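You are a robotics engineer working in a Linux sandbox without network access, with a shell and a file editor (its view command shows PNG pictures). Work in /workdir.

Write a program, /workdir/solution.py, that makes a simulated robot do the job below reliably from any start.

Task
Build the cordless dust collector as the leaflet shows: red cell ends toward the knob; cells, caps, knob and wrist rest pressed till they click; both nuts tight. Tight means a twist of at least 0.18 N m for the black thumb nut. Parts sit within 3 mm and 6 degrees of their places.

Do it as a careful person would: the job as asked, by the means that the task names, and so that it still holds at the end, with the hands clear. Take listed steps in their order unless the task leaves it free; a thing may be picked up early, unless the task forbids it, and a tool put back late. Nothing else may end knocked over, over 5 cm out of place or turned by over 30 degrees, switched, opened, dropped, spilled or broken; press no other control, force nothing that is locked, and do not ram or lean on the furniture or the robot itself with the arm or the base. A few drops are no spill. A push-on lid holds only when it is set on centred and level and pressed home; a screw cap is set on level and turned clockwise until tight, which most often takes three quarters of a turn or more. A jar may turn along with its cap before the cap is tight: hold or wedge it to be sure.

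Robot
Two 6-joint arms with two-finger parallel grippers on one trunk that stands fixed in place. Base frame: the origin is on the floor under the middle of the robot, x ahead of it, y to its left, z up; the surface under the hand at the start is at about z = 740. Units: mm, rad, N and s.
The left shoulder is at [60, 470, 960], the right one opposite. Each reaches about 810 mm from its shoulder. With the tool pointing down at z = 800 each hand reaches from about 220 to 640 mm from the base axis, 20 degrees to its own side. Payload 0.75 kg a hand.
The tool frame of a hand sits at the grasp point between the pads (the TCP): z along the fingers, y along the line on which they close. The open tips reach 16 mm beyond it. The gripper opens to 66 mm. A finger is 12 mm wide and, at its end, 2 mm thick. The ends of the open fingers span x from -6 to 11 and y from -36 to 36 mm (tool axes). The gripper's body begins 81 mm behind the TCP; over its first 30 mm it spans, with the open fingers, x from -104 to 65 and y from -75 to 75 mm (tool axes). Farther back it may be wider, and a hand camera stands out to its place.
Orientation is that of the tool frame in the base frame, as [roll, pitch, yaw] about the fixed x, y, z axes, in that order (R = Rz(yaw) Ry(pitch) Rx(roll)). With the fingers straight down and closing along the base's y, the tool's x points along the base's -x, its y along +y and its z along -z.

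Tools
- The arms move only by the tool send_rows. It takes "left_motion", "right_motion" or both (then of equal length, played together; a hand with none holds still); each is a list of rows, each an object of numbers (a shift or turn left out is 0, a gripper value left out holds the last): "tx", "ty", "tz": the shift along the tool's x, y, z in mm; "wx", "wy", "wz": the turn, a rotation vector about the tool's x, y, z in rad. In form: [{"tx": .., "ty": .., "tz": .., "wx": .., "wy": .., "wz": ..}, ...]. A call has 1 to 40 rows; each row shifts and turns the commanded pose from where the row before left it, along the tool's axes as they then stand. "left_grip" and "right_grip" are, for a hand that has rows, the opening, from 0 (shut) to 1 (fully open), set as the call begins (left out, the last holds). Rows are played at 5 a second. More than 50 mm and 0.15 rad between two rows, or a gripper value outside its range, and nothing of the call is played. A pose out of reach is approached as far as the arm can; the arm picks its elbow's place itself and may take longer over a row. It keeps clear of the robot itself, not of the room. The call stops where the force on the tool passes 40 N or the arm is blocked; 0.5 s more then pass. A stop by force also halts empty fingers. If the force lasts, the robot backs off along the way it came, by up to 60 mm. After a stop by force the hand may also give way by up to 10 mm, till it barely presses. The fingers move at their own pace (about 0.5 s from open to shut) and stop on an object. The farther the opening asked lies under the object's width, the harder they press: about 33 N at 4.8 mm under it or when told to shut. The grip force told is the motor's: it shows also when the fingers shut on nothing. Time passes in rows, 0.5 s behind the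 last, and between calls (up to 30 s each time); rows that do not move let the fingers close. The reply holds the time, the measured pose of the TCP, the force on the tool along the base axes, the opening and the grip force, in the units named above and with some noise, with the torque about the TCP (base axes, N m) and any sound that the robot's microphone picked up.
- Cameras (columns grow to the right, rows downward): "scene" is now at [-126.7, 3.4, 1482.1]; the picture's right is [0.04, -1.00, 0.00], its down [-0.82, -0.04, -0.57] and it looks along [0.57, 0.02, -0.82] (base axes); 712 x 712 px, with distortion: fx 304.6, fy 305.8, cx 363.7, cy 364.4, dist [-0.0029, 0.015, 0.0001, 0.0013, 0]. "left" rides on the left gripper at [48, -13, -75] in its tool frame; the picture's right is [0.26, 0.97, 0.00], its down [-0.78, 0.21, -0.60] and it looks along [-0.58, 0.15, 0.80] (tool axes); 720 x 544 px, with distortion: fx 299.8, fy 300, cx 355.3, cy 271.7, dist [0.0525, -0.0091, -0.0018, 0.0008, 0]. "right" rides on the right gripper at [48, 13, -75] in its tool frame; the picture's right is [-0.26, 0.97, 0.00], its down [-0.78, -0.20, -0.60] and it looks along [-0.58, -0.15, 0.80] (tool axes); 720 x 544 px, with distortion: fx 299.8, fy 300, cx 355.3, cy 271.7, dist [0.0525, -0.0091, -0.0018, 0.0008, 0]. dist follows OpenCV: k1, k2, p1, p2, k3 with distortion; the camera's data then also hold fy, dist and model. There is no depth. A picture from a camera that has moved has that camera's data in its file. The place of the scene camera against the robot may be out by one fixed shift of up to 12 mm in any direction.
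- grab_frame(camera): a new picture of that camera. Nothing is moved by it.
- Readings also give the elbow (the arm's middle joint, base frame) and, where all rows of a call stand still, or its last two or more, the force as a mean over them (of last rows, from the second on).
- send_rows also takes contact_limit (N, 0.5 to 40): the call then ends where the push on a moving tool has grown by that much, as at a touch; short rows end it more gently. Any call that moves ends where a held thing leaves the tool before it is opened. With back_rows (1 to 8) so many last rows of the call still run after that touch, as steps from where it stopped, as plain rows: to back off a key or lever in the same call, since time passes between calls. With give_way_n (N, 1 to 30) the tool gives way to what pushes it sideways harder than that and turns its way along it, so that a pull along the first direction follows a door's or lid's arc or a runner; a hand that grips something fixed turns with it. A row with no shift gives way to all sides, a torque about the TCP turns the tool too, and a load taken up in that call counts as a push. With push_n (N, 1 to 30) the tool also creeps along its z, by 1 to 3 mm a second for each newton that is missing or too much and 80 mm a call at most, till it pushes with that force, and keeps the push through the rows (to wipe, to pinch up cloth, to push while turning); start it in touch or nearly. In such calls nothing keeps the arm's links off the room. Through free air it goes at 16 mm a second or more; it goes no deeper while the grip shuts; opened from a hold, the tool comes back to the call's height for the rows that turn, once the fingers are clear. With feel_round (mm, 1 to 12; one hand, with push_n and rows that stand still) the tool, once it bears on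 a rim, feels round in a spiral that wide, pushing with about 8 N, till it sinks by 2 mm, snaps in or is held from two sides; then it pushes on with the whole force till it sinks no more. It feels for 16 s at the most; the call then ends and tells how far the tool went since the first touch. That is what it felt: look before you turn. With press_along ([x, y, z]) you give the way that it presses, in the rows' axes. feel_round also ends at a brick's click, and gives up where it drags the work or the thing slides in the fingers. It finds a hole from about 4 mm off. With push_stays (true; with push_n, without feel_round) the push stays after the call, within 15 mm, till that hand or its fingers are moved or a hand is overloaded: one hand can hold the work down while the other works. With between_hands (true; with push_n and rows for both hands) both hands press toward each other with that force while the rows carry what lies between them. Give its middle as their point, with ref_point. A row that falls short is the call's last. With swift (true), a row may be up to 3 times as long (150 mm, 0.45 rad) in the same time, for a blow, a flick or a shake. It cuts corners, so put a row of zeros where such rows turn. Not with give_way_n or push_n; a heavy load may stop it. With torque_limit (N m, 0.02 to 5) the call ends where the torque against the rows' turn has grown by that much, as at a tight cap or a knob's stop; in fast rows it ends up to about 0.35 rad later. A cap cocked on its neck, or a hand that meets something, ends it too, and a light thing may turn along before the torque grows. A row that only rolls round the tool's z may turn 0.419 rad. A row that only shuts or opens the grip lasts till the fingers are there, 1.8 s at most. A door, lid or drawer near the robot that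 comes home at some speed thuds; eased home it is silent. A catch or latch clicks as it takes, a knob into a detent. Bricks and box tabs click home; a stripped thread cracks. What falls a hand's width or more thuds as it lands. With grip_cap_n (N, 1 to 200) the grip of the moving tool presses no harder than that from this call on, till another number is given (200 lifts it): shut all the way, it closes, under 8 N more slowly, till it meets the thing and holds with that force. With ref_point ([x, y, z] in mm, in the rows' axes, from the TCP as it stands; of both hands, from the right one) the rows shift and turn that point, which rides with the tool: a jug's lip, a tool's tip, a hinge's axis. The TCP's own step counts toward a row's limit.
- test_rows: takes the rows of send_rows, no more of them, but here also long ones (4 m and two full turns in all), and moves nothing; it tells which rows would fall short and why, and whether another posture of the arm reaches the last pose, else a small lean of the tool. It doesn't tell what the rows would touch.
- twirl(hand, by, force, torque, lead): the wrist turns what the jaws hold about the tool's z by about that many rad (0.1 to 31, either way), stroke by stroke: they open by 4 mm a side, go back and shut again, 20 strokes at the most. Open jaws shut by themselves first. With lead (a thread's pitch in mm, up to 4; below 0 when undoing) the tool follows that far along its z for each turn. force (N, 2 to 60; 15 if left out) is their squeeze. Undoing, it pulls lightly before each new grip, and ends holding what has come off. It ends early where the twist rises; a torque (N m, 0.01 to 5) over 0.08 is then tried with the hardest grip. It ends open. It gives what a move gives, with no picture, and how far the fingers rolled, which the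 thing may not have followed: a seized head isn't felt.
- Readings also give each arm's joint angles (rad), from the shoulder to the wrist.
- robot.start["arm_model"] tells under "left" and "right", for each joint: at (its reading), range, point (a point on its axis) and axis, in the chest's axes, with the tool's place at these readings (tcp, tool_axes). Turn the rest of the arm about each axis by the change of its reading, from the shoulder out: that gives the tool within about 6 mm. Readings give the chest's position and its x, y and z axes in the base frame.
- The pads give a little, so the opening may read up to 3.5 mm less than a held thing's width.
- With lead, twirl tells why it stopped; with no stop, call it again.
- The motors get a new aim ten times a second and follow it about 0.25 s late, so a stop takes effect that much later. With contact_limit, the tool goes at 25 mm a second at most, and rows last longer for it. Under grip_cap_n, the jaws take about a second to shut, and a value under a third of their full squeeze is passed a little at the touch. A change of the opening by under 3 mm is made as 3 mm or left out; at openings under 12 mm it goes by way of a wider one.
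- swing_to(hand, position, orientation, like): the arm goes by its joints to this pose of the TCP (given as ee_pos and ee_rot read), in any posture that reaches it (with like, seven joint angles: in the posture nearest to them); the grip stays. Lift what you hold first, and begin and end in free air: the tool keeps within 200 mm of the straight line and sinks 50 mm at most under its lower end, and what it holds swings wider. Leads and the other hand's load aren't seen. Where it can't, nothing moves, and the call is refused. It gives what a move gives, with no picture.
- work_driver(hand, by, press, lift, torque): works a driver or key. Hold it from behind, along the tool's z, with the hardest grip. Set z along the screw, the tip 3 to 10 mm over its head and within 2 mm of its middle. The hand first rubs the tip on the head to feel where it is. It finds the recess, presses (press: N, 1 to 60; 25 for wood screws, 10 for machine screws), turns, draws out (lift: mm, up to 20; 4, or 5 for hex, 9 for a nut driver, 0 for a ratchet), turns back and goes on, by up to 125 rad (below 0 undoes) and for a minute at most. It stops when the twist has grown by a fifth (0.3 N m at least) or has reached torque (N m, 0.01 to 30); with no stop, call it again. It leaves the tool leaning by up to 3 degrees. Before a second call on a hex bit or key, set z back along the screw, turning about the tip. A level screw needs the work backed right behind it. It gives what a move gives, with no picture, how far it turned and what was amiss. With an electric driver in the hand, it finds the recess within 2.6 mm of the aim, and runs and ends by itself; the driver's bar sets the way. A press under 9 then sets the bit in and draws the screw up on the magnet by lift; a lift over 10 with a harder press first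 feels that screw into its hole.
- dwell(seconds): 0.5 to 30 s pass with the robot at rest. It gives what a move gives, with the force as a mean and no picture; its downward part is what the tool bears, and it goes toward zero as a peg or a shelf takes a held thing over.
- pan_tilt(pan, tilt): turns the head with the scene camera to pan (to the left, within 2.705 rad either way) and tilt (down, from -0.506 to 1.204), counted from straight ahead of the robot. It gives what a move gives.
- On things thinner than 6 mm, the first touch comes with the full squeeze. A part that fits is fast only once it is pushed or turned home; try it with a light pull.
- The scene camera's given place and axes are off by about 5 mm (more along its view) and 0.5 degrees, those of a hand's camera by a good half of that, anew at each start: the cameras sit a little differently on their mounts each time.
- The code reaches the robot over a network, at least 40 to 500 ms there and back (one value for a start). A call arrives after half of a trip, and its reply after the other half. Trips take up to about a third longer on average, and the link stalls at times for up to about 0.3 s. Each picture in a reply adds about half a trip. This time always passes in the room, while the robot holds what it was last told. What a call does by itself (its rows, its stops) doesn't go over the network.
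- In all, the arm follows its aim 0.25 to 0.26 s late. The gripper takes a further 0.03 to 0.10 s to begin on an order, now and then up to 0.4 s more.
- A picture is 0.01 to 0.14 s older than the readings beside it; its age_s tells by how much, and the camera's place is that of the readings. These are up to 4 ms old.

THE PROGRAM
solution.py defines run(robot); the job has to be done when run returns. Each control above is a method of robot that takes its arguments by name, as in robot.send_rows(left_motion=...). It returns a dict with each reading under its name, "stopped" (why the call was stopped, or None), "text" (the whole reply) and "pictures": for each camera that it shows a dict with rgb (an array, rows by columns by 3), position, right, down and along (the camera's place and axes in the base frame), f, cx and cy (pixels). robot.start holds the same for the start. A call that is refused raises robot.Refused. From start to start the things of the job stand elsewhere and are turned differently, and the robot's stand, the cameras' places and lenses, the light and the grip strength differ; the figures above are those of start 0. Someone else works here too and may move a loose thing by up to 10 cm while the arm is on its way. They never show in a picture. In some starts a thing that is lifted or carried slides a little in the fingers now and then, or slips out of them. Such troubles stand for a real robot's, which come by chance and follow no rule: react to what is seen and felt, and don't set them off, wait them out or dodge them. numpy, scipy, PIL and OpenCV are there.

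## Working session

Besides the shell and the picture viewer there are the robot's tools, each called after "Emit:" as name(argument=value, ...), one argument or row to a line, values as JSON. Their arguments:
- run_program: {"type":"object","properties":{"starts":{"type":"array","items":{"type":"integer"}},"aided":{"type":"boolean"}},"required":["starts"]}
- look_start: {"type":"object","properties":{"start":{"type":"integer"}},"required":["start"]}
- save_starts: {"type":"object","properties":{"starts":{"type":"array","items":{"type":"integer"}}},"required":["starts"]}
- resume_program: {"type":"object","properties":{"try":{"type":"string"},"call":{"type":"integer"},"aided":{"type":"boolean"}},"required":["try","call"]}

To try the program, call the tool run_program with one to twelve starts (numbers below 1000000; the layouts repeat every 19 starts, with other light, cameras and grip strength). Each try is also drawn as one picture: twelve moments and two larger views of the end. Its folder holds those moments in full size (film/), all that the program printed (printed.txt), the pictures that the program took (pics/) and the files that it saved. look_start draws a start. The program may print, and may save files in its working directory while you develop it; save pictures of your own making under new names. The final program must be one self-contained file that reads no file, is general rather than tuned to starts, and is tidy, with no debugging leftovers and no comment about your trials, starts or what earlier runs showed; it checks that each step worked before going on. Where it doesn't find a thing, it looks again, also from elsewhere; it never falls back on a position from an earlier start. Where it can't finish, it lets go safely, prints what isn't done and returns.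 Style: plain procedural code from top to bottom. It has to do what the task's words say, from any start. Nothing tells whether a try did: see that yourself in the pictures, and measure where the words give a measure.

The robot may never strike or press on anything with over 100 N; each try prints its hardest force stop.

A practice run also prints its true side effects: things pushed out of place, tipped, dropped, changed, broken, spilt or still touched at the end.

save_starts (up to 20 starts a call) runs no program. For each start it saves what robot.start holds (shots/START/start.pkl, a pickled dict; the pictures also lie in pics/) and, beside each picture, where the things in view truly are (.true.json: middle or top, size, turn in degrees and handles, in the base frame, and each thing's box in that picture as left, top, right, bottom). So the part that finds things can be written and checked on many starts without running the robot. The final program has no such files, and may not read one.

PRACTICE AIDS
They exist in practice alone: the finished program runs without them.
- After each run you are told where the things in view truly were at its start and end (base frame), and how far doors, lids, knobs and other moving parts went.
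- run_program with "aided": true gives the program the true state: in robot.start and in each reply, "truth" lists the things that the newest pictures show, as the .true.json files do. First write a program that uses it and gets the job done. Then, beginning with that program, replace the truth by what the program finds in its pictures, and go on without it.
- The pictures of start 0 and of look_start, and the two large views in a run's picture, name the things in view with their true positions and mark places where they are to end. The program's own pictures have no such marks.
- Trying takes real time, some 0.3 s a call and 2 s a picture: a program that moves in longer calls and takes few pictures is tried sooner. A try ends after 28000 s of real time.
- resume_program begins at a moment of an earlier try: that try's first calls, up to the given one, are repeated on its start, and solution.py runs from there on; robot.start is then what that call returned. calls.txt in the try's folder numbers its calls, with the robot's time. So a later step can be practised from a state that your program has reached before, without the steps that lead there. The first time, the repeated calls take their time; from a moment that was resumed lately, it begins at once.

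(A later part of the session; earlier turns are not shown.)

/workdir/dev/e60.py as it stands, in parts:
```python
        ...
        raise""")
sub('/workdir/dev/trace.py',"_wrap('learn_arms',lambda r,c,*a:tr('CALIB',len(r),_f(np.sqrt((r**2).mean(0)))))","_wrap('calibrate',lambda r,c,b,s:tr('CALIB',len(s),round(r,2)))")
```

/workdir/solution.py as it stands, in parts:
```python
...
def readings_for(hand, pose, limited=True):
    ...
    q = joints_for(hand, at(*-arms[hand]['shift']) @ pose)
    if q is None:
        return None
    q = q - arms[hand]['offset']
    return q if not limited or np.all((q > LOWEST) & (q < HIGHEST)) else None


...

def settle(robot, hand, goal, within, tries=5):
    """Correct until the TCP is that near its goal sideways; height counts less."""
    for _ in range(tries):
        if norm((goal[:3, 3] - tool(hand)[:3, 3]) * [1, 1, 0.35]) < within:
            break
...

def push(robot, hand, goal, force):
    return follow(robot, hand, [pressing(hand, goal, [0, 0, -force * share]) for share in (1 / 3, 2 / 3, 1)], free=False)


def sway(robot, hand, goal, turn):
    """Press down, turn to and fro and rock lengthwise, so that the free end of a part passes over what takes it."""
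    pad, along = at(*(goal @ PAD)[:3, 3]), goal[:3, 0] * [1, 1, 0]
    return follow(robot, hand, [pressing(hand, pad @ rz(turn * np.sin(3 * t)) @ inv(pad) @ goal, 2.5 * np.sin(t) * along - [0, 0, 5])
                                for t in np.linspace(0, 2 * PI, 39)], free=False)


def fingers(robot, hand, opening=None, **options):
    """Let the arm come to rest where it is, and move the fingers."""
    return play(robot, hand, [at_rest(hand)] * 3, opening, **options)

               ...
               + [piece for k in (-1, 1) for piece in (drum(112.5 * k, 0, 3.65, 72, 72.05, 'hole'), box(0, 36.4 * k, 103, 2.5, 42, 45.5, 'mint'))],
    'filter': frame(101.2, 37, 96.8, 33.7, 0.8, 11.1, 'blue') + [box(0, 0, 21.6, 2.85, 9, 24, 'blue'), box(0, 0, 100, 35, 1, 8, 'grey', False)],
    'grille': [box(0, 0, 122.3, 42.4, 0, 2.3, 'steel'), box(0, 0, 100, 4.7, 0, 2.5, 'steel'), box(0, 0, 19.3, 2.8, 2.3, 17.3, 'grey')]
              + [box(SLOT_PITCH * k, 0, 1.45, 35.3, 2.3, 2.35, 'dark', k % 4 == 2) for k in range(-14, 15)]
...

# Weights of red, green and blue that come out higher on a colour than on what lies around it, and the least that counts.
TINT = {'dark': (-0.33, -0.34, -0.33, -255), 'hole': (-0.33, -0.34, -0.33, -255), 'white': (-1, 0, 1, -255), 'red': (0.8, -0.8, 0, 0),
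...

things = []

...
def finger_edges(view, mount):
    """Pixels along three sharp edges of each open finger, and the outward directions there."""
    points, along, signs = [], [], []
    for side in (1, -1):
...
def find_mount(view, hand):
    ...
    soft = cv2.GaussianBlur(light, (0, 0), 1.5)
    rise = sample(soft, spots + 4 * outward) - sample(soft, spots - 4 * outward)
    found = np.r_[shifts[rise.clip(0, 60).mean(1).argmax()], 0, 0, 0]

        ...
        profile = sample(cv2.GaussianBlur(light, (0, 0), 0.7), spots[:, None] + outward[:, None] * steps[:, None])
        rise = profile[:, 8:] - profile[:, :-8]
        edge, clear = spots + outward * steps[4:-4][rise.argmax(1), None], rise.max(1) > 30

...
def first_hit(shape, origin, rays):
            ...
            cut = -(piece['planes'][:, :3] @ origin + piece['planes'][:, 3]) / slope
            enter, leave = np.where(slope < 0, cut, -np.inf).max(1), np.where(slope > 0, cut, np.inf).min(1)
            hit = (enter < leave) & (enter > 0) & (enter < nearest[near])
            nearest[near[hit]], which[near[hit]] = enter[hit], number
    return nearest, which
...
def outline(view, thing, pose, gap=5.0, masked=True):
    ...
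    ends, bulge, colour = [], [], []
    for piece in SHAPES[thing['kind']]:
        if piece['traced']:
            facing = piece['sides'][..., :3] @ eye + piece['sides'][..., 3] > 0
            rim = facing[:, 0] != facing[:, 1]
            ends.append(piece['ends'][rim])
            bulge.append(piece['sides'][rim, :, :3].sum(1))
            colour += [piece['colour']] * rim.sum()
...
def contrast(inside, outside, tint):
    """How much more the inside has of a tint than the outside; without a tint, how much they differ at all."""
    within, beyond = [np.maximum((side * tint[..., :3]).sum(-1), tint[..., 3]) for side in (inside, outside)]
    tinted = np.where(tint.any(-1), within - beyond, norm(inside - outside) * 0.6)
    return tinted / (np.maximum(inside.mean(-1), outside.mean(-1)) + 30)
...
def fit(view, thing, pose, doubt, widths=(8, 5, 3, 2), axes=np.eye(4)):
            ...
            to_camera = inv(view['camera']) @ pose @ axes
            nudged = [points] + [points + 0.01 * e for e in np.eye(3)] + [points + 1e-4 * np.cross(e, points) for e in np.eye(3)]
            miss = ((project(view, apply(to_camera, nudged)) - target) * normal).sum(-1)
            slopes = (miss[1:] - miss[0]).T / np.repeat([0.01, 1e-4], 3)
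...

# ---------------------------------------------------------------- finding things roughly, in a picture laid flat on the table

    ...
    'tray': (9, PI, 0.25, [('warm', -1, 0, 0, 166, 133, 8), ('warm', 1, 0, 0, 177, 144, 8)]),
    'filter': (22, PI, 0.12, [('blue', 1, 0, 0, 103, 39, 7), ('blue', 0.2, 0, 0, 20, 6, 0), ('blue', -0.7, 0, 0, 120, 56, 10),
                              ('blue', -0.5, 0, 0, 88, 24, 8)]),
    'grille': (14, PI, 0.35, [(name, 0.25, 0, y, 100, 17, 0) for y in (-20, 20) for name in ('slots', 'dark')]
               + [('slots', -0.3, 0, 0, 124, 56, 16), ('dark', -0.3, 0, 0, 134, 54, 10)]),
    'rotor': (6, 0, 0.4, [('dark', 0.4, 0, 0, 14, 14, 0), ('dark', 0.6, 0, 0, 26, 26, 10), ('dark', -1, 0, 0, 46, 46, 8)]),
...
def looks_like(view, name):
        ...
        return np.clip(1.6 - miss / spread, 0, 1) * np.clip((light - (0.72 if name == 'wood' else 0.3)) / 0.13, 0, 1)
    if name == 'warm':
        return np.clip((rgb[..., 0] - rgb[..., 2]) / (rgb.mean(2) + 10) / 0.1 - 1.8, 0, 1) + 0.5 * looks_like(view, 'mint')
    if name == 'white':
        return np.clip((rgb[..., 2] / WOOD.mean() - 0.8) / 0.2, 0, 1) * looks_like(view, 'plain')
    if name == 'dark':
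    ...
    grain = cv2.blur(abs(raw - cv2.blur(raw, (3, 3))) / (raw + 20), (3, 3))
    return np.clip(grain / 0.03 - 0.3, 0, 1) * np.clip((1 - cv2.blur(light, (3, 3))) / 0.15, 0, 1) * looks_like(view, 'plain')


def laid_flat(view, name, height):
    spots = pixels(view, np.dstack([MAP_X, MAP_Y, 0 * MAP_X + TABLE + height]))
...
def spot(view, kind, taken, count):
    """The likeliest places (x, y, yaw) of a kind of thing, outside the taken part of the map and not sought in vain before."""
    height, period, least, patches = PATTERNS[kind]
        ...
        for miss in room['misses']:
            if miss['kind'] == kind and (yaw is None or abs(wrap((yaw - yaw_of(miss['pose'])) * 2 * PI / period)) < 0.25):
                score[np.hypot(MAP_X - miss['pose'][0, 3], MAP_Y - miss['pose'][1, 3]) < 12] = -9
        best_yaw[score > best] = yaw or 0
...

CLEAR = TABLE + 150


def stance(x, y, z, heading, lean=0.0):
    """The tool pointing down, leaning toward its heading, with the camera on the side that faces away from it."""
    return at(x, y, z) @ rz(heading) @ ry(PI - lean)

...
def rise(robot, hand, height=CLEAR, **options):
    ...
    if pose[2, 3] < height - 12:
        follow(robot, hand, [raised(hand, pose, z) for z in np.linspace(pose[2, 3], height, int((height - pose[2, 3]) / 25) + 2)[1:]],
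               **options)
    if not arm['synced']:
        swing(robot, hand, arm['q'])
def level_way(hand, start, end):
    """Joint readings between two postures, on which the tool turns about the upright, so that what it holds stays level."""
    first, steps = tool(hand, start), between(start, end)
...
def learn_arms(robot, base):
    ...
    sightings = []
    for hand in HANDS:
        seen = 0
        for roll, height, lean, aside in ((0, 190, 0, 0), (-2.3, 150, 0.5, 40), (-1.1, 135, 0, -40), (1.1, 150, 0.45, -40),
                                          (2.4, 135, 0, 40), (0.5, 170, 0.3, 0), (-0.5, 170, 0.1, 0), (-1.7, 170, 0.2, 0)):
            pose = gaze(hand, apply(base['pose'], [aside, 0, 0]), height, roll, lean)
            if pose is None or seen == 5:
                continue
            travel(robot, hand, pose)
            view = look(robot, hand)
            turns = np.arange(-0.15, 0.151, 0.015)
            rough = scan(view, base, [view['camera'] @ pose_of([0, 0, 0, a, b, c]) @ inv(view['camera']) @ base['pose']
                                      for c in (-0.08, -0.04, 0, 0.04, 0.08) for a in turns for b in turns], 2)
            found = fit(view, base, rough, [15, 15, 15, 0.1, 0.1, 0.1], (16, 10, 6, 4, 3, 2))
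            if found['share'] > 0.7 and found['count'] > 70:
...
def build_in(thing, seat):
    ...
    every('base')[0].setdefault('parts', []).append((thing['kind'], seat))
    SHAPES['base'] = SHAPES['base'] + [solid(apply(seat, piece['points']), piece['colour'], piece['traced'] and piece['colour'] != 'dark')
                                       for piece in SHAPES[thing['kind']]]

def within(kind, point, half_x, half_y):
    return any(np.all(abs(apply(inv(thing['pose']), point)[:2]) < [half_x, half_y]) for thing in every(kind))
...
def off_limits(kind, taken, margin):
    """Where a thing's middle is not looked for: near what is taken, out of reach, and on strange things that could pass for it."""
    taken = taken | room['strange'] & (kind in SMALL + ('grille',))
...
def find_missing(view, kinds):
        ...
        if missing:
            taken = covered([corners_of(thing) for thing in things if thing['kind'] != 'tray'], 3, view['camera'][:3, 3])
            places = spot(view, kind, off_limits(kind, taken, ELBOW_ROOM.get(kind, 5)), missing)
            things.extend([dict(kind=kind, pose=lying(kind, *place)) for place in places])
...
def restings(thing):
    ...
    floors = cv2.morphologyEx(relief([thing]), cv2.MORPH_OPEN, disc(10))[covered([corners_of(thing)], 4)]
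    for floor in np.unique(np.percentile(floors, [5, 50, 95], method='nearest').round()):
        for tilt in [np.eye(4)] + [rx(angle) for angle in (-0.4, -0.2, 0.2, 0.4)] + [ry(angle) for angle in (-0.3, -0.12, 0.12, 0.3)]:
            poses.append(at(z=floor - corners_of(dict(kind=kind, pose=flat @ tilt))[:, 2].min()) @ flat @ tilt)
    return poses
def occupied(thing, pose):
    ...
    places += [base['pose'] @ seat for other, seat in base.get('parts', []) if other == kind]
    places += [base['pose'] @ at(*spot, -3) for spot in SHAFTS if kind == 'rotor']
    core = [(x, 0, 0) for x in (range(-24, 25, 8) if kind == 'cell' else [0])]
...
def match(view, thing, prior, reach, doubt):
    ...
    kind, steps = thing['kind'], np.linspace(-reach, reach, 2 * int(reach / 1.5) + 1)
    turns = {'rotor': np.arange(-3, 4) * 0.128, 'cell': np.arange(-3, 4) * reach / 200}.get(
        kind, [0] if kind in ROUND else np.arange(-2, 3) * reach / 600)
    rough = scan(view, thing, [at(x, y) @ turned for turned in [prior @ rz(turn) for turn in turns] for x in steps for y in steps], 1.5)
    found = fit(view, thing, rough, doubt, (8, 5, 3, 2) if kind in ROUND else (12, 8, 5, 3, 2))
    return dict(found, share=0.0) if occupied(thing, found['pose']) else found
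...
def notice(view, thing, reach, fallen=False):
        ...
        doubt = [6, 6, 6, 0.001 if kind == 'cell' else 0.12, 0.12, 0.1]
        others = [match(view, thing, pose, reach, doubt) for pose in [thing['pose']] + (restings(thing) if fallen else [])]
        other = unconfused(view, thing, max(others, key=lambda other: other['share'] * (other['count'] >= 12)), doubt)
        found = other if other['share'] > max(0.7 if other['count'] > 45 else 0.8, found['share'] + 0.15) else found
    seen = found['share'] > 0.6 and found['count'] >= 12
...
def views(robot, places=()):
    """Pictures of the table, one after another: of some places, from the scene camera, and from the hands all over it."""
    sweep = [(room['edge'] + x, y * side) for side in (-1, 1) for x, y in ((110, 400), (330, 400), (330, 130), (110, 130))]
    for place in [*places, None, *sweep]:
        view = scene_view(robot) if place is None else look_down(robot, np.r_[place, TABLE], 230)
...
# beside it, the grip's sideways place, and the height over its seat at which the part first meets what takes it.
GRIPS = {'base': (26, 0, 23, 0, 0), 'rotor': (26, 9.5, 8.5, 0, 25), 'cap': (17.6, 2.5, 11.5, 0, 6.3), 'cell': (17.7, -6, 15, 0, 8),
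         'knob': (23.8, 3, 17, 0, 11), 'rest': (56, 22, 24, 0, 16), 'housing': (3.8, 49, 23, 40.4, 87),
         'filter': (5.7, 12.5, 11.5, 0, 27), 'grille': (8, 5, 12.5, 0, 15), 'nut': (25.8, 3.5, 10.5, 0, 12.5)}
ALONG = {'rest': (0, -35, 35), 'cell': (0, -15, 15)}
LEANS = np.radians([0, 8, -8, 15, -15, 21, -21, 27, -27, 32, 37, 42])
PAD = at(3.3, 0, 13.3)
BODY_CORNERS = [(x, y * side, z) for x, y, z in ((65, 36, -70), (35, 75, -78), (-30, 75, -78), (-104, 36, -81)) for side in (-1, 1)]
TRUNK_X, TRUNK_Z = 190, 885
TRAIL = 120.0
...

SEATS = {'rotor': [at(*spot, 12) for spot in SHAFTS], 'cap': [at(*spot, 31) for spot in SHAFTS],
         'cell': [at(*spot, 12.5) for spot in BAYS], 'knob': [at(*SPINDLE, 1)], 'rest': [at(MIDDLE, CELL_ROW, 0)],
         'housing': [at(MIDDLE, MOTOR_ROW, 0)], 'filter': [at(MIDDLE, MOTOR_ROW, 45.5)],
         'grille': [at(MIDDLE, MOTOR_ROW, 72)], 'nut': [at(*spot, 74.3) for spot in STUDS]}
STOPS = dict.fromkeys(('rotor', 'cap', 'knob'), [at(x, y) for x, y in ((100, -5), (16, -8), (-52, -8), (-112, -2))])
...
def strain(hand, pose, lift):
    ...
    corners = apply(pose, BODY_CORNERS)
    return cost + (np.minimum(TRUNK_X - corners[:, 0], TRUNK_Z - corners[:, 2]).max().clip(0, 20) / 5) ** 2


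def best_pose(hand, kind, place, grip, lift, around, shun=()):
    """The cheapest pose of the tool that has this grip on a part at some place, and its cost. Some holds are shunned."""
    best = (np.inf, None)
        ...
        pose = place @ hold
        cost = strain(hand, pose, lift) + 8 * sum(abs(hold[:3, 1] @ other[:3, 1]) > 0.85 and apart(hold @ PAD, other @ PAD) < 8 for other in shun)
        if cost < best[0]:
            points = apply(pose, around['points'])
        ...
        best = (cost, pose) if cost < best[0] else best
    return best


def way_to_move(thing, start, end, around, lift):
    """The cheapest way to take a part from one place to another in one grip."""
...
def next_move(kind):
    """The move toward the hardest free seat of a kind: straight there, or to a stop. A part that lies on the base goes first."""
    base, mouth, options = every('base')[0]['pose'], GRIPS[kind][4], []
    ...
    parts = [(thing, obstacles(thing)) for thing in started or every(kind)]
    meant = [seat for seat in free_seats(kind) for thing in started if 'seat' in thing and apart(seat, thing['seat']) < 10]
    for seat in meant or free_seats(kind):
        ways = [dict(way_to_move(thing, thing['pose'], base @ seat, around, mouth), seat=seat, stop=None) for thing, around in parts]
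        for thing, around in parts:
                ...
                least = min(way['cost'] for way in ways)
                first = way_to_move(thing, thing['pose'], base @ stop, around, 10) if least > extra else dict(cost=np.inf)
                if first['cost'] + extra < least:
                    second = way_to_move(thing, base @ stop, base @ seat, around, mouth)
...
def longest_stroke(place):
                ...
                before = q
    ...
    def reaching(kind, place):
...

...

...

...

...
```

```bash
cd /workdir; cp -r src /tmp/src_wrapped; cat > dev/e61.py <<'EOF'
import sys; sys.path.insert(0,'/workdir/dev')
from ed import *
cut(B,'def push(','def fingers(','''def push(robot, hand, goal, force):
    path = [pressing(hand, goal, [0, 0, -force * share]) for share in (1 / 3, 2 / 3, 1)]
    return follow(robot, hand, path, free=False)


def sway(robot, hand, goal, turn):
    """Press down, turn to and fro and rock lengthwise, so that the free end of a part passes over what takes it."""
    pad, along = at(*(goal @ PAD)[:3, 3]), goal[:3, 0] * [1, 1, 0]
    path = [pressing(hand, pad @ rz(turn * np.sin(3 * t)) @ inv(pad) @ goal, 2.5 * np.sin(t) * along - [0, 0, 5])
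            for t in np.linspace(0, 2 * PI, 39)]
    return follow(robot, hand, path, free=False)


''')
cut(C,'BLADE = ','CUSHION','''BLADE = [(x, y, z - depth) for depth in (0, 1)
         for x, y, z in ((12, 3.76, 8.16), (12, -3.05, -0.6), (29.2, 9.79, 5.66), (29.5, -9.79, 2.74))]
''')
sub(C,'''11.1, 'blue')
          + [box''','''11.1, 'blue')
              + [box''')
cut(D,'# Weights of red','things = []','''# Weights of red, green and blue that come out higher on a colour than around it, and the least sum that counts.
TINT = {'dark': (-0.33, -0.34, -0.33, -255), 'hole': (-0.33, -0.34, -0.33, -255), 'white': (-1, 0, 1, -255),
        'red': (0.8, -0.8, 0, 0), 'orange': (0.8, 0, -0.8, 0), 'green': (-0.9, 1.5, -0.6, 0),
        'mint': (-1.3, 2.3, -1, 0), 'pink': (1.6, -2.4, 0.8, 0), 'blue': (-1, 0, 1, 0),
        'face': (0, 0, 0, 0), 'steel': (0, 0, 0, 0), 'grey': (0, 0, 0, 0)}

''')
cut(D,'            nudged = ','            miss = ((project(view, apply(to_camera, nudged','''            nudged = [points, *(points + 0.01 * axis for axis in np.eye(3)),
                      *(points + 1e-4 * np.cross(axis, points) for axis in np.eye(3))]
''')
sub(E,'finding things roughly, in a picture laid flat on the table','finding things roughly, on a map of the table')
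cut(E,"    'filter': (22","    'grille': (14","""    'filter': (22, PI, 0.12,
               [('blue', 1, 0, 0, 103, 39, 7), ('blue', 0.2, 0, 0, 20, 6, 0), ('blue', -0.7, 0, 0, 120, 56, 10),
                ('blue', -0.5, 0, 0, 88, 24, 8)]),
""")
sub(E,"""    'grille': (14, PI, 0.35, [(name,""","""    'grille': (14, PI, 0.35,
               [(name,""")
cut(E,"    if name == 'warm':","    if name == 'white':","""    if name == 'warm':
        warmth = (rgb[..., 0] - rgb[..., 2]) / (rgb.mean(2) + 10)
        return np.clip(warmth / 0.1 - 1.8, 0, 1) + 0.5 * looks_like(view, 'mint')
""")
cut(E,"    return np.clip(grain / 0.03","def laid_flat","""    dim = np.clip((1 - cv2.blur(light, (3, 3))) / 0.15, 0, 1)
    return np.clip(grain / 0.03 - 0.3, 0, 1) * dim * looks_like(view, 'plain')


""")
sub(E,'''"""The likeliest places (x, y, yaw) of a kind of thing, outside the taken part of the map and not sought in vain before."""''',
 '''"""The likeliest places (x, y, yaw) of a kind of thing that are not taken and were not tried in vain before."""''')
cut(E,"            if miss['kind'] == kind and","                score[np.hypot","""            alike = yaw is None or abs(wrap((yaw - yaw_of(miss['pose'])) * 2 * PI / period)) < 0.25
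            if miss['kind'] == kind and alike:
""")
cut(F,"        follow(robot, hand, [raised(hand, pose, z)","    if not arm['synced']","""        levels = np.linspace(pose[2, 3], height, int((height - pose[2, 3]) / 25) + 2)[1:]
        follow(robot, hand, [raised(hand, pose, z) for z in levels], **options)
""")
sub(F,'"""Joint readings between two postures, on which the tool turns about the upright, so that what it holds stays level."""',
 '"""Joint readings between two postures on which the tool turns about the upright, so that its load stays level."""')
cut(F,"        for roll, height, lean, aside in","            pose = gaze(hand, apply(base","""        for roll, height, lean, aside in CALIBRATION_VIEWS:
""")
sub(F,"CLEAR = TABLE + 150\n","""CLEAR = TABLE + 150

# The tool's roll, height and lean, and the place along the base that it looks at.
CALIBRATION_VIEWS = [(0, 190, 0, 0), (-2.3, 150, 0.5, 40), (-1.1, 135, 0, -40), (1.1, 150, 0.45, -40),
                     (2.4, 135, 0, 40), (0.5, 170, 0.3, 0), (-0.5, 170, 0.1, 0), (-1.7, 170, 0.2, 0)]
""")
cut(G,"    SHAPES['base'] = SHAPES['base'] + [solid","def within","""    for piece in SHAPES[thing['kind']]:
        traced = piece['traced'] and piece['colour'] != 'dark'
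        SHAPES['base'].append(solid(apply(seat, piece['points']), piece['colour'], traced))


""")
sub(G,'"""Where a thing\'s middle is not looked for: near what is taken, out of reach, and on strange things that could pass for it."""',
 '"""Where a thing\'s middle is not looked for: near what is taken, out of reach, and on strange things like it."""')
cut(G,"            taken = covered([corners_of(thing) for thing in things if thing['kind'] != 'tray'], 3,","            places = spot","""            known = [corners_of(thing) for thing in things if thing['kind'] != 'tray']
            taken = covered(known, 3, view['camera'][:3, 3])
""")
cut(G,"    for floor in np.unique","            poses.append(at(z=floor","""    tilts = [np.eye(4), *map(rx, (-0.4, -0.2, 0.2, 0.4)), *map(ry, (-0.3, -0.12, 0.12, 0.3))]
    for floor in np.unique(np.percentile(floors, [5, 50, 95], method='nearest').round()):
        for tilt in tilts:
""")
cut(G,"    turns = {'rotor': np.arange","    found = fit(view, thing, rough, doubt, (8, 5, 3, 2) if","""    if kind in ROUND:
        turns = np.arange(-3, 4) * 0.128 if kind == 'rotor' else [0]
    else:
        turns = np.arange(-3, 4) * reach / 200 if kind == 'cell' else np.arange(-2, 3) * reach / 600
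    turned = [prior @ rz(turn) for turn in turns]
    rough = scan(view, thing, [at(x, y) @ pose for pose in turned for x in steps for y in steps], 1.5)
""")
sub(G,"""        others = [match(view, thing, pose, reach, doubt)
                  for pose in [thing['pose']] + (restings(thing) if fallen else [])]
""","""        priors = [thing['pose']] + (restings(thing) if fallen else [])
        others = [match(view, thing, prior, reach, doubt) for prior in priors]
""")
cut(G,'    """Pictures of the table, one after','    for place in [*places','''    """Pictures of the table, one by one: of some places, from the scene camera, and from the hands all over it."""
    spots = ((110, 400), (330, 400), (330, 130), (110, 130))
    sweep = [(room['edge'] + x, y * side) for side in (-1, 1) for x, y in spots]
''')
cut(H,"GRIPS = {","ALONG =","""GRIPS = {'base': (26, 0, 23, 0, 0), 'rotor': (26, 9.5, 8.5, 0, 25), 'cap': (17.6, 2.5, 11.5, 0, 6.3),
         'cell': (17.7, -6, 15, 0, 8), 'knob': (23.8, 3, 17, 0, 11), 'rest': (56, 22, 24, 0, 16),
         'housing': (3.8, 49, 23, 40.4, 87), 'filter': (5.7, 12.5, 11.5, 0, 27), 'grille': (8, 5, 12.5, 0, 15),
         'nut': (25.8, 3.5, 10.5, 0, 12.5)}
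""")
cut(H,"BODY_CORNERS = ","TRUNK_X, ","""BODY_CORNERS = [(x, y * side, z) for side in (-1, 1)
                for x, y, z in ((65, 36, -70), (35, 75, -78), (-30, 75, -78), (-104, 36, -81))]
""")
sub(H,'"""The cheapest pose of the tool that has this grip on a part at some place, and its cost. Some holds are shunned."""',
 '"""The cost and the pose of the tool that best has this grip on a part at some place. Some holds are shunned."""')
cut(H,"        cost = strain(hand, pose, lift) + 8","        if cost < best[0]:","""        shunned = sum(abs(hold[:3, 1] @ bad[:3, 1]) > 0.85 and apart(hold @ PAD, bad @ PAD) < 8 for bad in shun)
        cost = strain(hand, pose, lift) + 8 * shunned
""")
cut(H,"    for hand in HANDS:\n        if max(apart(place","    return best\n\n\ndef stops_for","""    for hand in HANDS:
        if max(apart(place, at(*SHOULDER[hand])) for place in (start, end)) >= 790:
            continue
        for cost, grip in grips_on(kind):
            if cost >= best['cost']:
                continue
            putting, down = best_pose(hand, kind, end, grip, lift + 10, around)
            if cost + putting < best['cost']:
                taking, up = best_pose(hand, kind, start, grip, 40, around, thing.get('shun', ()))
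                total = cost + putting + taking
                if total < best['cost']:
                    best = dict(cost=total, taking=taking, thing=thing, hand=hand, grip=grip, up=up, down=down)
""")
sub(H,'"""The move toward the hardest free seat of a kind: straight there, or to a stop. A part that lies on the base goes first."""',
 '"""The move toward the hardest free seat of a kind, straight or to a stop. A part lying on the base goes first."""')
cut(H,"    meant = [seat","    for seat in meant","""    meant = [seat for seat in free_seats(kind)
             if any('seat' in thing and apart(seat, thing['seat']) < 10 for thing in started)]
""")
cut(H,"                first = way_to_move(thing, thing['pose'], base @ stop","                if first['cost']","""                if least <= extra:
                    continue
                first = way_to_move(thing, thing['pose'], base @ stop, around, 10)
""")
sub(H,"""                stroke = [] if q is None else [hold] if before is None or np.max(abs(q - before)) > 0.5 else stroke + [hold]
""","""                if q is None:
                    stroke = []
                else:
                    stroke = [hold] if before is None or np.max(abs(q - before)) > 0.5 else stroke + [hold]
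""")
sub(H,'"""How hard the free seats of some kinds are to serve, straight or by a stop, with the base at each of these places."""',
 '"""How hard the free seats of some kinds are to serve, straight or by a stop, for each place of the base."""')
cut(H,"            cost += 4 * np.sqrt(puts","    return cost\n\n\ndef best_drag","""            if kind == 'nut':
                cost += 4 * np.sqrt(puts.min(0))
            if kind in CLICKING:
                cost += (np.maximum(0, TRUNK_X + 80 - (middles + directions * level(seat)[0]).real) / 15) ** 2
""")
cut(H,"    taken = covered([corners_of(thing) for thing in things if thing is not base]","    space =","""    taken = covered([corners_of(thing) for thing in things if thing is not base], 0)
    taken |= room['strange'] & (MAP_X > room['edge'] + 200)
""")
cut(I,"# The growth in twist","MEETING_TWIST,","""# The growth in twist that tells that a nut has come down, and the reading at which it is tight; the joints' own
# friction makes up some 0.15 N m of a reading.
""")
cut(I,"    clutter = np.array(","def hover(","""    strips = [[pixels(view, apply(place @ at(along), beside * [1, side, 1])) for side in (-1, 1)]
              for along in ALONG['cell']]
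    clutter = np.array([np.percentile(sample(sharp, np.array(pair)), 85, axis=1).max() for pair in strips])
    limit = max(0.04, clutter.min() + 0.018)
    return [at(along) @ inv(PAD) for along, much in zip(ALONG['cell'], clutter) if much > limit]


""")
sub(I,'"""Look at the base and, unless it is under load, at the held part; gives the tool\'s pose that puts the part on a seat."""',
 '"""Look at the base and, unless it is under load, at the held part; gives the tool\'s pose with it on a seat."""')
sub(I,'"""From just above a seat, feel within some reach for the way in; gives the tool\'s pose with the part seated, or None."""',
 '"""From just above a seat, feel within some reach for the way in; gives the tool\'s pose when seated, or None."""')
cut(I,"        if arm['clicked'] or height_over(hand, goal) > mouth - 2.5 or","            break\n        if turn:","""        astray = apart(tool(hand), goal) > (10 if kind in SMALL else 16)
        if arm['clicked'] or height_over(hand, goal) > mouth - 2.5 or astray:
""")
cut(I,"    for q in path[:22]:","    return len(twists) > 1 and np.mean(sorted","""    for q, pose in zip(path[:22], poses):
        twists.append(follow(robot, hand, [q], free=False)[hand + '_ft_torque'][2])
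        if len(twists) > 1 and np.mean(twists[-2:]) > FULL_TWIST or apart(tool(hand), pose) > 8:
            break
""")
cut(J,"            thing['pose'] = arm['origin'] if apart","            arm['holding'] = None","""            fallen = lying(thing['kind'], *last[:2, 3], yaw_of(last))
            thing['pose'] = arm['origin'] if apart(last, arm['origin']) < 15 else fallen
""")
EOF
python3 dev/e61.py && python3 dev/build.py && python3 -m py_compile solution.py; awk 'length>120 {print FILENAME": "FNR": "length}' src/*.py; grep -n "SHAPES\['base'\]" dev/state.py dev/trace.py dev/main.py dev/log.py
cat > dev/names.py <<'EOF'
import ast,builtins,collections
t=ast.parse(open('/workdir/solution.py').read())
top=set()
for n in t.body:
    if isinstance(n,(ast.FunctionDef,ast.ClassDef)): top.add(n.name)
    elif isinstance(n,ast.Assign):
        for x in n.targets:
            for y in ast.walk(x):
                if isinstance(y,ast.Name) and isinstance(y.ctx,ast.Store): top.add(y.id)
    elif isinstance(n,(ast.Import,ast.ImportFrom)):
        for a in n.names: top.add(a.asname or a.name)
loads=collections.Counter(y.id for y in ast.walk(t) if isinstance(y,ast.Name) and isinstance(y.ctx,ast.Load))
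print('unused top',[x for x in top if not loads[x]])
for f in t.body:
    if isinstance(f,ast.FunctionDef):
        st={y.id for y in ast.walk(f) if isinstance(y,ast.Name) and isinstance(y.ctx,ast.Store)}|{a.arg for a in ast.walk(f) if isinstance(a,ast.arg)}|{g.name for g in ast.walk(f) if isinstance(g,ast.FunctionDef) and g is not f}|{h.name for h in ast.walk(f) if isinstance(h,ast.ExceptHandler) and h.name}
        ld={y.id for y in ast.walk(f) if isinstance(y,ast.Name) and isinstance(y.ctx,ast.Load)}
        u=st-ld-{'_'}
        und=ld-st-top-set(dir(builtins))
        sh=st&top
        if u or und or sh: print(f.name,'unused',u,'undefined',und,'shadows',sh)
EOF
python3 dev/names.py
```

```text
dev/state.py:10:    SHAPES['base']=base_shape()
unused top ['run']
settle unused set() undefined set() shadows {'within'}
finger_edges unused {'signs'} undefined set() shadows set()
find_mount unused set() undefined set() shadows {'rise'}
first_hit unused set() undefined set() shadows {'enter'}
contrast unused set() undefined set() shadows {'within'}
occupied unused set() undefined set() shadows {'spot'}
best_drag unused set() undefined set() shadows {'spot'}
drag_base unused set() undefined set() shadows {'take'}
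```

```bash
cd /workdir; cat dev/p26.sh; cat dev/state.py; cat dev/trace.py; cat dev/main.py; cat dev/log.py
```

```text
cd /workdir/dev; (python3 t26.py 0 1 2 3 4 5 6 7 8 9 > /tmp/a.txt 2>&1 &  python3 t26.py 10 11 12 13 14 15 16 17 18 > /tmp/b.txt 2>&1; wait); cat /tmp/a.txt /tmp/b.txt
import base64 as _b64, zlib as _zl
def checkpoint(robot,name):
    _pk.dump(dict(n=robot.n,arms=arms,things=things,room=room,extra=EXTRA),open(f'cp_{name}.pkl','wb'))
EXTRA={}
def resume(robot):
    d=_pk.loads(_zl.decompress(_b64.b64decode(STATE)));arms.update(d['arms']);things[:]=d['things'];room.update(d['room']);room.setdefault('misses',[]);EXTRA.update(d['extra']);robot.n=d['n'];remerge();[a.setdefault('clicked',False) for a in arms.values()]
def err(hand,goal):
    t=tool(hand);return np.r_[t[:3,3]-goal[:3,3],np.degrees(Rotation.from_matrix(t[:3,:3]@goal[:3,:3].T).as_rotvec())]
def remerge():
    SHAPES['base']=base_shape()
    if not every('base'): return
    b=every('base')[0];parts=b.pop('parts',[])
    for k,s in parts: build_in(dict(kind=k),s)
def _f(a): return '['+' '.join(f'{x:.1f}' for x in np.ravel(a))+']'
def _d(a,b): return _f(vector_of(inv(a)@b)*[1,1,1,57.3,57.3,57.3])
GOAL={}
def _wrap(name,after,before=None):
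    f=globals()[name]
    def g(*a,**k):
        c=before(*a,**k) if before else None
        r=f(*a,**k);after(r,c,*a,**k);return r
    globals()[name]=g
def _best(): F=LOG[-1]['fits'];return max([f for f in F if f['kind']==F[-1]['kind']],key=share_of)
def _lastfit(): f=_best();return f"{f['share']:.2f}/{f['count']}"
def _nm(r,c,kind): tr(f"PLAN {kind} cost {r['cost']:.1f}",*([r['hand'],'lean',round(np.degrees(np.arccos(-r['up'][2,2]))),'along',round((r['grip']@PAD)[0,3]),_f(r['thing']['pose'][:2,3]),'->','stop' if r['stop'] is not None else '',_f(r['seat'][:2,3]),'call',_SPY[0].n,'t',_SPY[0].last['clock']] if 'hand' in r else []))
_wrap('next_move',_nm)
_wrap('best_drag',lambda r,c,*a:tr('DRAG?',np.round(r[0],1),r[1],r[2],np.degrees(r[3]).round(1)))
_wrap('drag_base',lambda r,c,robot,m,sh,t:tr(' dragged',_f((every('base')[0]['pose']@at(*SHAFTS[m])-c@at(*SHAFTS[m]))[:2,3]),np.degrees(wrap(yaw_of(every('base')[0]['pose'])-yaw_of(c))).round(1)),lambda *a:every('base')[0]['pose'])
_wrap('notice',lambda r,c,v,t,reach,fallen=False:reach>12 and (fallen or not r or _best()['share']<.75 or apart(c,t['pose'])>8) and tr(' confirm' if fallen else ' notice',_SPY[0].n,t['kind'],r,_lastfit(),_f(c[:3,3]),_f(t['pose'][:3,3]-c[:3,3]),'tilt',np.degrees(np.arccos(min(1,t['pose'][2,2]))).round()),lambda v,t,reach,fallen=False:t['pose'])
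_wrap('cramped',lambda r,c,v,t:r and tr(' cramped',[round((h@PAD)[0,3]) for h in r]))
_wrap('take',lambda r,c,*a,**k:r or tr(' replan'))
_wrap('grasp',lambda r,c,robot,h,k,p:(abs(err(h,p)[:3]).max()>1.5 or k not in ('rotor','cap')) and tr(' grasp',robot.n,_f(err(h,p)),arms[h]['opening']))
def _big(a,b,t,r): v=abs(vector_of(inv(a)@b));return v[:3].max()>t or v[3:].max()>np.radians(r)
def _sh(r,c,v,h):
    if _best()['share']<.65 or _big(c,arms[h]['hold'],2,2): tr('  held',_lastfit(),_d(c,arms[h]['hold']))
_wrap('see_held',_sh,lambda v,h:arms[h]['hold'])
def _nb(r,c,v,reach=0):
    if _best()['share']<.6 or _big(c,every('base')[0]['pose'],2,.7): tr('  base',_lastfit(),_d(c,every('base')[0]['pose']))
_wrap('notice_base',_nb,lambda v,reach=0:every('base')[0]['pose'])
def _aa(r,c,robot,h,seat,loaded=False): GOAL[h]=r;e=err(h,r);e[2]<4 and tr('  at',_f(e))
_wrap('aim_at',_aa)
_wrap('push',lambda r,c,robot,h,g,f,**k:tr(f'  push {f}',robot.n,_f(c),'->',_f(err(h,GOAL.get(h,g))[:3]),'F',_f(arms[h]['force'])),lambda robot,h,g,f,**k:err(h,GOAL.get(h,g))[:3])
_KEYS=('stops so far','clock','left_','right_','left j','right j','chest','head')
def _pl(r,c,robot,h,*a,**k):
    t=[l for l in r['text'].split('\n') if l.strip() and not l.startswith(_KEYS)]
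    if t: tr('  TEXT',robot.n,' | '.join(t).replace('; the commanded pose is now the measured one','').replace('it sank and bears again, or is held from two sides','sank').replace('tool went since the first touch','').replace('stopped in row','row')[:330])
_wrap('play',_pl)
_wrap('sway',lambda r,c,robot,h,g,t:tr(f'  sway {t}',robot.n,_f(c),'->',_f(err(h,GOAL.get(h,g))),'F',_f(arms[h]['force'])),lambda robot,h,g,t:err(h,GOAL.get(h,g))[:3])
_wrap('off_seat',lambda r,c,robot,h,t,seat:tr('  off_seat',robot.n,t['kind'],round(r,1),_lastfit(),_d(every('base')[0]['pose']@seat,LOG[-1]['fits'][-1]['pose']),'clicked' if arms[h]['clicked'] else ''))
_wrap('poke',lambda r,c,robot,h,t:tr('  poked',robot.n,arms[h]['clicked']))
_wrap('longest_stroke',lambda r,c,p:tr('STROKE',r[0],round(np.degrees(np.arccos(-r[1][0][2,2]))),len(r[1])*.07))
def _fo(r,c,robot,h,poses,gently):
    n=[t for t in every('nut') if t.get('threaded')][0];b=every('base')[0]['pose']
    tq=[round(k['reply'][h+'_ft_torque'][2],2) for k in CALLS if k['n']>c[1]]
    tr('  stroke',robot.n,f"h {(inv(b@n['seat'])@n['pose'])[2,3]:.1f}",_lastfit(),f"turned {(.3-yaw_of(tool(h)@inv(c[0])))%(2*PI)-.3:.2f}",r,'tq',*tq,'moved',_f((tool(h)@at(z=13.3)-c[0]@at(z=13.3))[:3,3]),'base',_f(np.r_[b[:2,3],np.degrees(yaw_of(b))]))
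_wrap('turn_nut',_fo,lambda robot,h,*a,**k:(tool(h),robot.n))
_wrap('find_missing',lambda r,c,v,kinds:len(things)>c and tr('FOUND',v['hand'],*[t['kind']+_f(t['pose'][:3,3]) for t in things[c:]]),lambda v,k:len(things))
_wrap('calibrate',lambda r,c,b,s:tr('CALIB',len(s),round(r,2)))
_wrap('trace_base',lambda r,c,v:tr('TRACED',_d(c,every('base')[0]['pose'])),lambda v:every('base')[0]['pose'])
_wrap('draw_out',lambda r,c,robot,t:tr(' DREW',robot.n,_f(c[:3,3]),'->',_f(t['pose'][:3,3])),lambda robot,t:t['pose'])
_wrap('search',lambda r,c,robot,k:tr(' SEARCHED',robot.n,k,[_f(t['pose'][:3,3]) for t in every(k)]))
import traceback as _tb
_run,_persist,_get_ready,_arrange=run,persist,get_ready,arrange
def persist(robot,step,*a):
    r=_persist(robot,step,*a);checkpoint(robot,robot.n);tr('CP',robot.n,step.__name__,*a[:1]);return r
def get_ready(robot):
    if 'STATE' in globals(): resume(robot)
    else: _get_ready(robot)
def arrange(robot,kinds,later):
    if not EXTRA.get(kinds): _arrange(robot,kinds,later)
    EXTRA[kinds]=True
def run(robot):
    robot=Spy(robot);t0=_tm.process_time()
    try: _run(robot)
    except Exception: print('CRASH',_tb.format_exc()[-900:])
    finally: dump();tr('cpu',_tm.process_time()-t0)
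import pickle as _pk, time as _tm, copy as _cp
np.set_printoptions(suppress=True,linewidth=170,precision=2)
LOG=[];CALLS=[]
import builtins as _bi
_TR=open('trace.txt','w')
def tr(*a,**k): _bi.print(*a,file=_TR,flush=True,**k)
def print(*a): tr('##',_SPY[0].n,*a);_bi.print(_SPY[0].n,*a)
_SPY=[]
class Spy:
    def __init__(s,r): s.r=r;s.start=r.start;s.Refused=r.Refused;s.n=0;s.last=r.start;s.truth=r.start.get('truth');_SPY.append(s)
    def __getattr__(s,k):
        f=getattr(s.r,k)
        def g(**a):
            s.n+=1;r=f(**a)
            if r.get('truth'): s.truth=r['truth']
            if 'clock' in r: s.last=r
            CALLS.append(dict(n=s.n,name=k,args={a_:b for a_,b in a.items() if not a_.endswith('motion')},reply={a_:b for a_,b in r.items() if a_!='pictures'}))
            if k!='send_rows' and (r.get('stopped') or 'heard' in r.get('text','')): tr('  STOP',s.n,k,r.get('stopped'),[l for l in r['text'].split('\n') if 'heard' in l])
            return r
        return g
_look=look
def look(robot,camera):
    v=_look(robot,camera)
    LOG.append(dict(n=robot.n,cam=camera,misses=_cp.deepcopy(room['misses']),view={k:x for k,x in v.items() if k not in('smooth','rgb','mask')},arms=_cp.deepcopy(arms),things=_cp.deepcopy(things),truth=robot.truth,fits=[]))
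    return v
_fit=fit
def fit(view,thing,pose,*a,**k):
    r=_fit(view,thing,pose,*a,**k)
    if LOG: LOG[-1]['fits'].append(dict(i=[j for j,t in enumerate(things) if t is thing],kind=thing['kind'],prior=pose,**r))
    return r
def dump(**k): _pk.dump(dict(log=LOG,calls=CALLS,plays=PLAYS,room=room,**k),open('log.pkl','wb'))
_play=play
PLAYS=[]
def play(robot,hand,aims,opening=None,**o):
    q0=arms[hand]['q'].copy();r=_play(robot,hand,aims,opening,**o)
    PLAYS.append(dict(n=robot.n,hand=hand,q0=q0,aims=[joints_for(hand,a) for a in aims],q=arms[hand]['q'].copy(),force=arms[hand]['force'],stopped=r['stopped'],trim=arms[hand]['trim'],clock=r['clock'],text=r['text']))
    return r
```

```bash
cd /workdir; cat > dev/e62.py <<'EOF'
import sys; sys.path.insert(0,'/workdir/dev')
from ed import *
sub(B,'def settle(robot, hand, goal, within, tries=5)','def settle(robot, hand, goal, near, tries=5)')
sub(B,'* [1, 1, 0.35]) < within:','* [1, 1, 0.35]) < near:')
sub(D,'points, along, signs = [], [], []','points, along = [], []')
sub(D,'''    rise = sample(soft''','''    jump = sample(soft''')
sub(D,'shifts[rise.clip','shifts[jump.clip')
sub(D,'rise = profile[:, 8:]','jump = profile[:, 8:]')
sub(D,'[rise.argmax(1), None], rise.max(1)','[jump.argmax(1), None], jump.max(1)')
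sub(D,'''            enter, leave = np.where''','''            entry, leave = np.where''')
sub(D,'(enter < leave) & (enter > 0) & (enter < nearest[near])','(entry < leave) & (entry > 0) & (entry < nearest[near])')
sub(D,'= enter[hit], number','= entry[hit], number')
sub(D,'within, beyond = [np','inner, outer = [np')
sub(D,'within - beyond','inner - outer')
sub(G,"at(*spot, -3) for spot in SHAFTS","at(*shaft, -3) for shaft in SHAFTS")
sub(H,"[complex(*spot) for spot in SHAFTS]","[complex(*shaft) for shaft in SHAFTS]")
sub(H,"SEATS = {'rotor': [at(*spot, 12) for spot in SHAFTS], 'cap': [at(*spot, 31) for spot in SHAFTS],","SEATS = {'rotor': [at(*shaft, 12) for shaft in SHAFTS], 'cap': [at(*shaft, 31) for shaft in SHAFTS],")
sub(H,"[at(*spot, 12.5) for spot in BAYS]","[at(*bay, 12.5) for bay in BAYS]")
sub(H,"[at(*spot, 74.3) for spot in STUDS]","[at(*stud, 74.3) for stud in STUDS]")
sub(I,"take, pose = best_pose(hand, 'base'","taking, pose = best_pose(hand, 'base'")
sub(I,"(cost + take + strain","(cost + taking + strain")
EOF
python3 dev/e62.py && python3 dev/build.py && python3 -m py_compile solution.py; python3 dev/names.py;  awk 'length>120 {print FILENAME": "FNR": "length}' src/*.py; time bash dev/p26.sh 2>&1 | tail -60
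```

```text
unused top ['run']
0 yaw-88 [m1 -90,0 7d g14] rot r8> l0 r21 r8 cap r0> l8 r21 r8 cel r21 r8 r0 kno r0 res r8 hou l0 fil l0 gri l0 nut r8> l0<l0:5.7> r-8<r0:5.7> 3s
1 yaw-6 [m1 -40,-60 9d g12] rot r15 r8 r0 cap r15 r8 r0 cel r0 r0 r0 kno r-15(17) res r0 [m2 0,70 10d g2] hou l0 fil l0 gri l0 nut r8> l15<l15:2.2> r0<l0:5.7> 2s
2 yaw-174 [m2 -20,-70 6d g145] rot r21 r8 r0 cap r21 r8 r0 cel r8> l0 r-27 r8 kno r0 res r-21 [m1 10,60 7d g6] hou l0 fil l0 gri l0 nut r8> l15<l15:2.1> r0<l0:5.7> 2s
3 yaw5 [m2 -20,-90 -11d g14] rot r15 r8 r27 cap r15 r8 r0 cel r0 r0 r0 kno r8 res r0 hou l0 fil l0 gri l0 nut r21<l15:2.0> r0<l0:5.7> 2s
4 yaw-169 [m2 -10,-70 7d g13] rot r15 r15 r21 cap r15 r0 r0 cel r27 r8 r0 kno r0 res r8 [m2 -30,110 -19d g808] hou l-15 fil l-21 gri l-21 nut r27<r32:1.5> r0<l0:5.7> 1s
5 yaw7 [m2 -40,-90 -8d g79] rot r0> l8 r21 r32 cap r32 r21 r15 cel r-15 r0 r0 kno r-27(4) res r0 hou l0 fil l0 gri l0 nut r15> l15<l15:2.2> r8<l0:5.7> 3s
6 yaw-86 [m2 -80,-10 -14d g49] [m0 -60,0 12d g11] rot r8> l0 r15> l0 r42(4) cap r8> l0 r8> l0 r27 cel l32 r-27 r8 kno r0 res r21 hou l0 fil l0 gri l0 nut r27(5)> l0<l0:5.7> r15<l0:5.7> 6s
7 yaw-89 [m1 -60,0 4d g6] rot r15 r0 r8 cap r15 r0 r0 cel r0 r0 r0 kno r0 res r0 hou l15 fil l-15 gri l-15 nut r27<l0:5.7> r0<r0:5.7> 1s
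8 yaw-163 [m1 -40,-50 -10d g19] rot r27 r15 r27 cap l27 r15 r8 cel l-21 r8(5)> l8 r8(5)> l8 kno r-8> l0 res l21 hou l0 fil l0 gri l0 nut r8> l15<l15:2.2> r0<r0:5.7> 3s
9 yaw-175 [m2 -10,-50 5d g11] [m0 -10,-30 -7d g3] rot r8 r0 r21 cap r8 r0 r0 cel r-27 r15 r0 kno r0 res r15 [m2 0,120 -20d g233] hou l15 fil l15 gri l-15 nut r27<r32:1.7> r8<r0:5.7> 2s
10 yaw-1 [m1 -40,-90 12d g32] rot r21 r8 r32 cap r21 r8 r0 cel r8 r0 r0 kno r27 res r0 [m1 -10,100 -7d g149] hou l0 fil l8 gri l-8 nut r15(5)> l27<l27:1.3> r8<l0:5.7> 2s
11 yaw91 [m1 -50,0 -3d g54] rot r21 r15 r21 cap r21 r8 r8 cel r8(5)> l15 r-21 r8 kno r8(6)> l15 res r15 hou l0 fil l0 gri l0 nut r32<l0:5.7> r0<r0:5.7> 2s
12 yaw4 [m2 -10,-40 -5d g3] rot r15 r0 r21 cap r15 r0 r0 cel r0 r0 r0 kno r8 res r0 hou l8 fil l-15 gri l-15 nut r21<r21:1.5> r0<l0:5.7> 1s
13 yaw-90 [m1 -110,0 8d g21] rot r0> l0 r27 r15 cap r0> l0 r27 r15 cel r32 r15 r0 kno r0 res r15 hou l0 fil l0 gri l0 nut r15> l0<l0:5.7> r8<r0:5.7> 4s
14 yaw-91 [m1 -80,0 5d g7] rot r27 r15 r0 cap r27 r15 r0 cel r15 r0 r0 kno r0 res r0 hou l0 fil l0 gri l0 nut r0> l8<l0:5.7> r0<r0:5.7> 2s
15 yaw-90 [m1 -90,10 8d g5] rot r8 r0 r0 cap r8 r0 r0 cel r0 r0 r0 kno r0 res r0 hou l8 fil l8 gri l8 nut r21<l0:5.7> r0<r0:5.7> 1s
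16 yaw-93 [m1 -110,0 7d g10] rot r15 r0 r0 cap r15 r0 r0 cel r8 r0 r0 kno r0 res r0 hou l0 fil l0 gri l0 nut r27<l0:5.7> r0<r0:5.7> 2s
17 yaw-24 [m0 -90,-80 27d g121] rot r27 r15 r21 cap r27 r15 r8 cel r-8 r0 r0 kno r21 res r0 hou l0 fil l0 gri l0 nut r8> l0<l0:5.7> r8<l0:5.7> 2s
18 yaw90 [m1 -70,0 -4d g14] rot r8 r21 r27 cap r8 r0 r0 cel r-21 r0 r0 kno r8> l0 res r8 hou l0 fil l8 gri l8 nut r15<l0:5.7> r0<r0:5.7> 2s
real	0m26.277s
user	0m43.743s
sys	0m0.665s
```

```bash
cd /workdir; rm -rf src_v41; cp -r src src_v41; bash dev/mk.sh
```

```text
built
```

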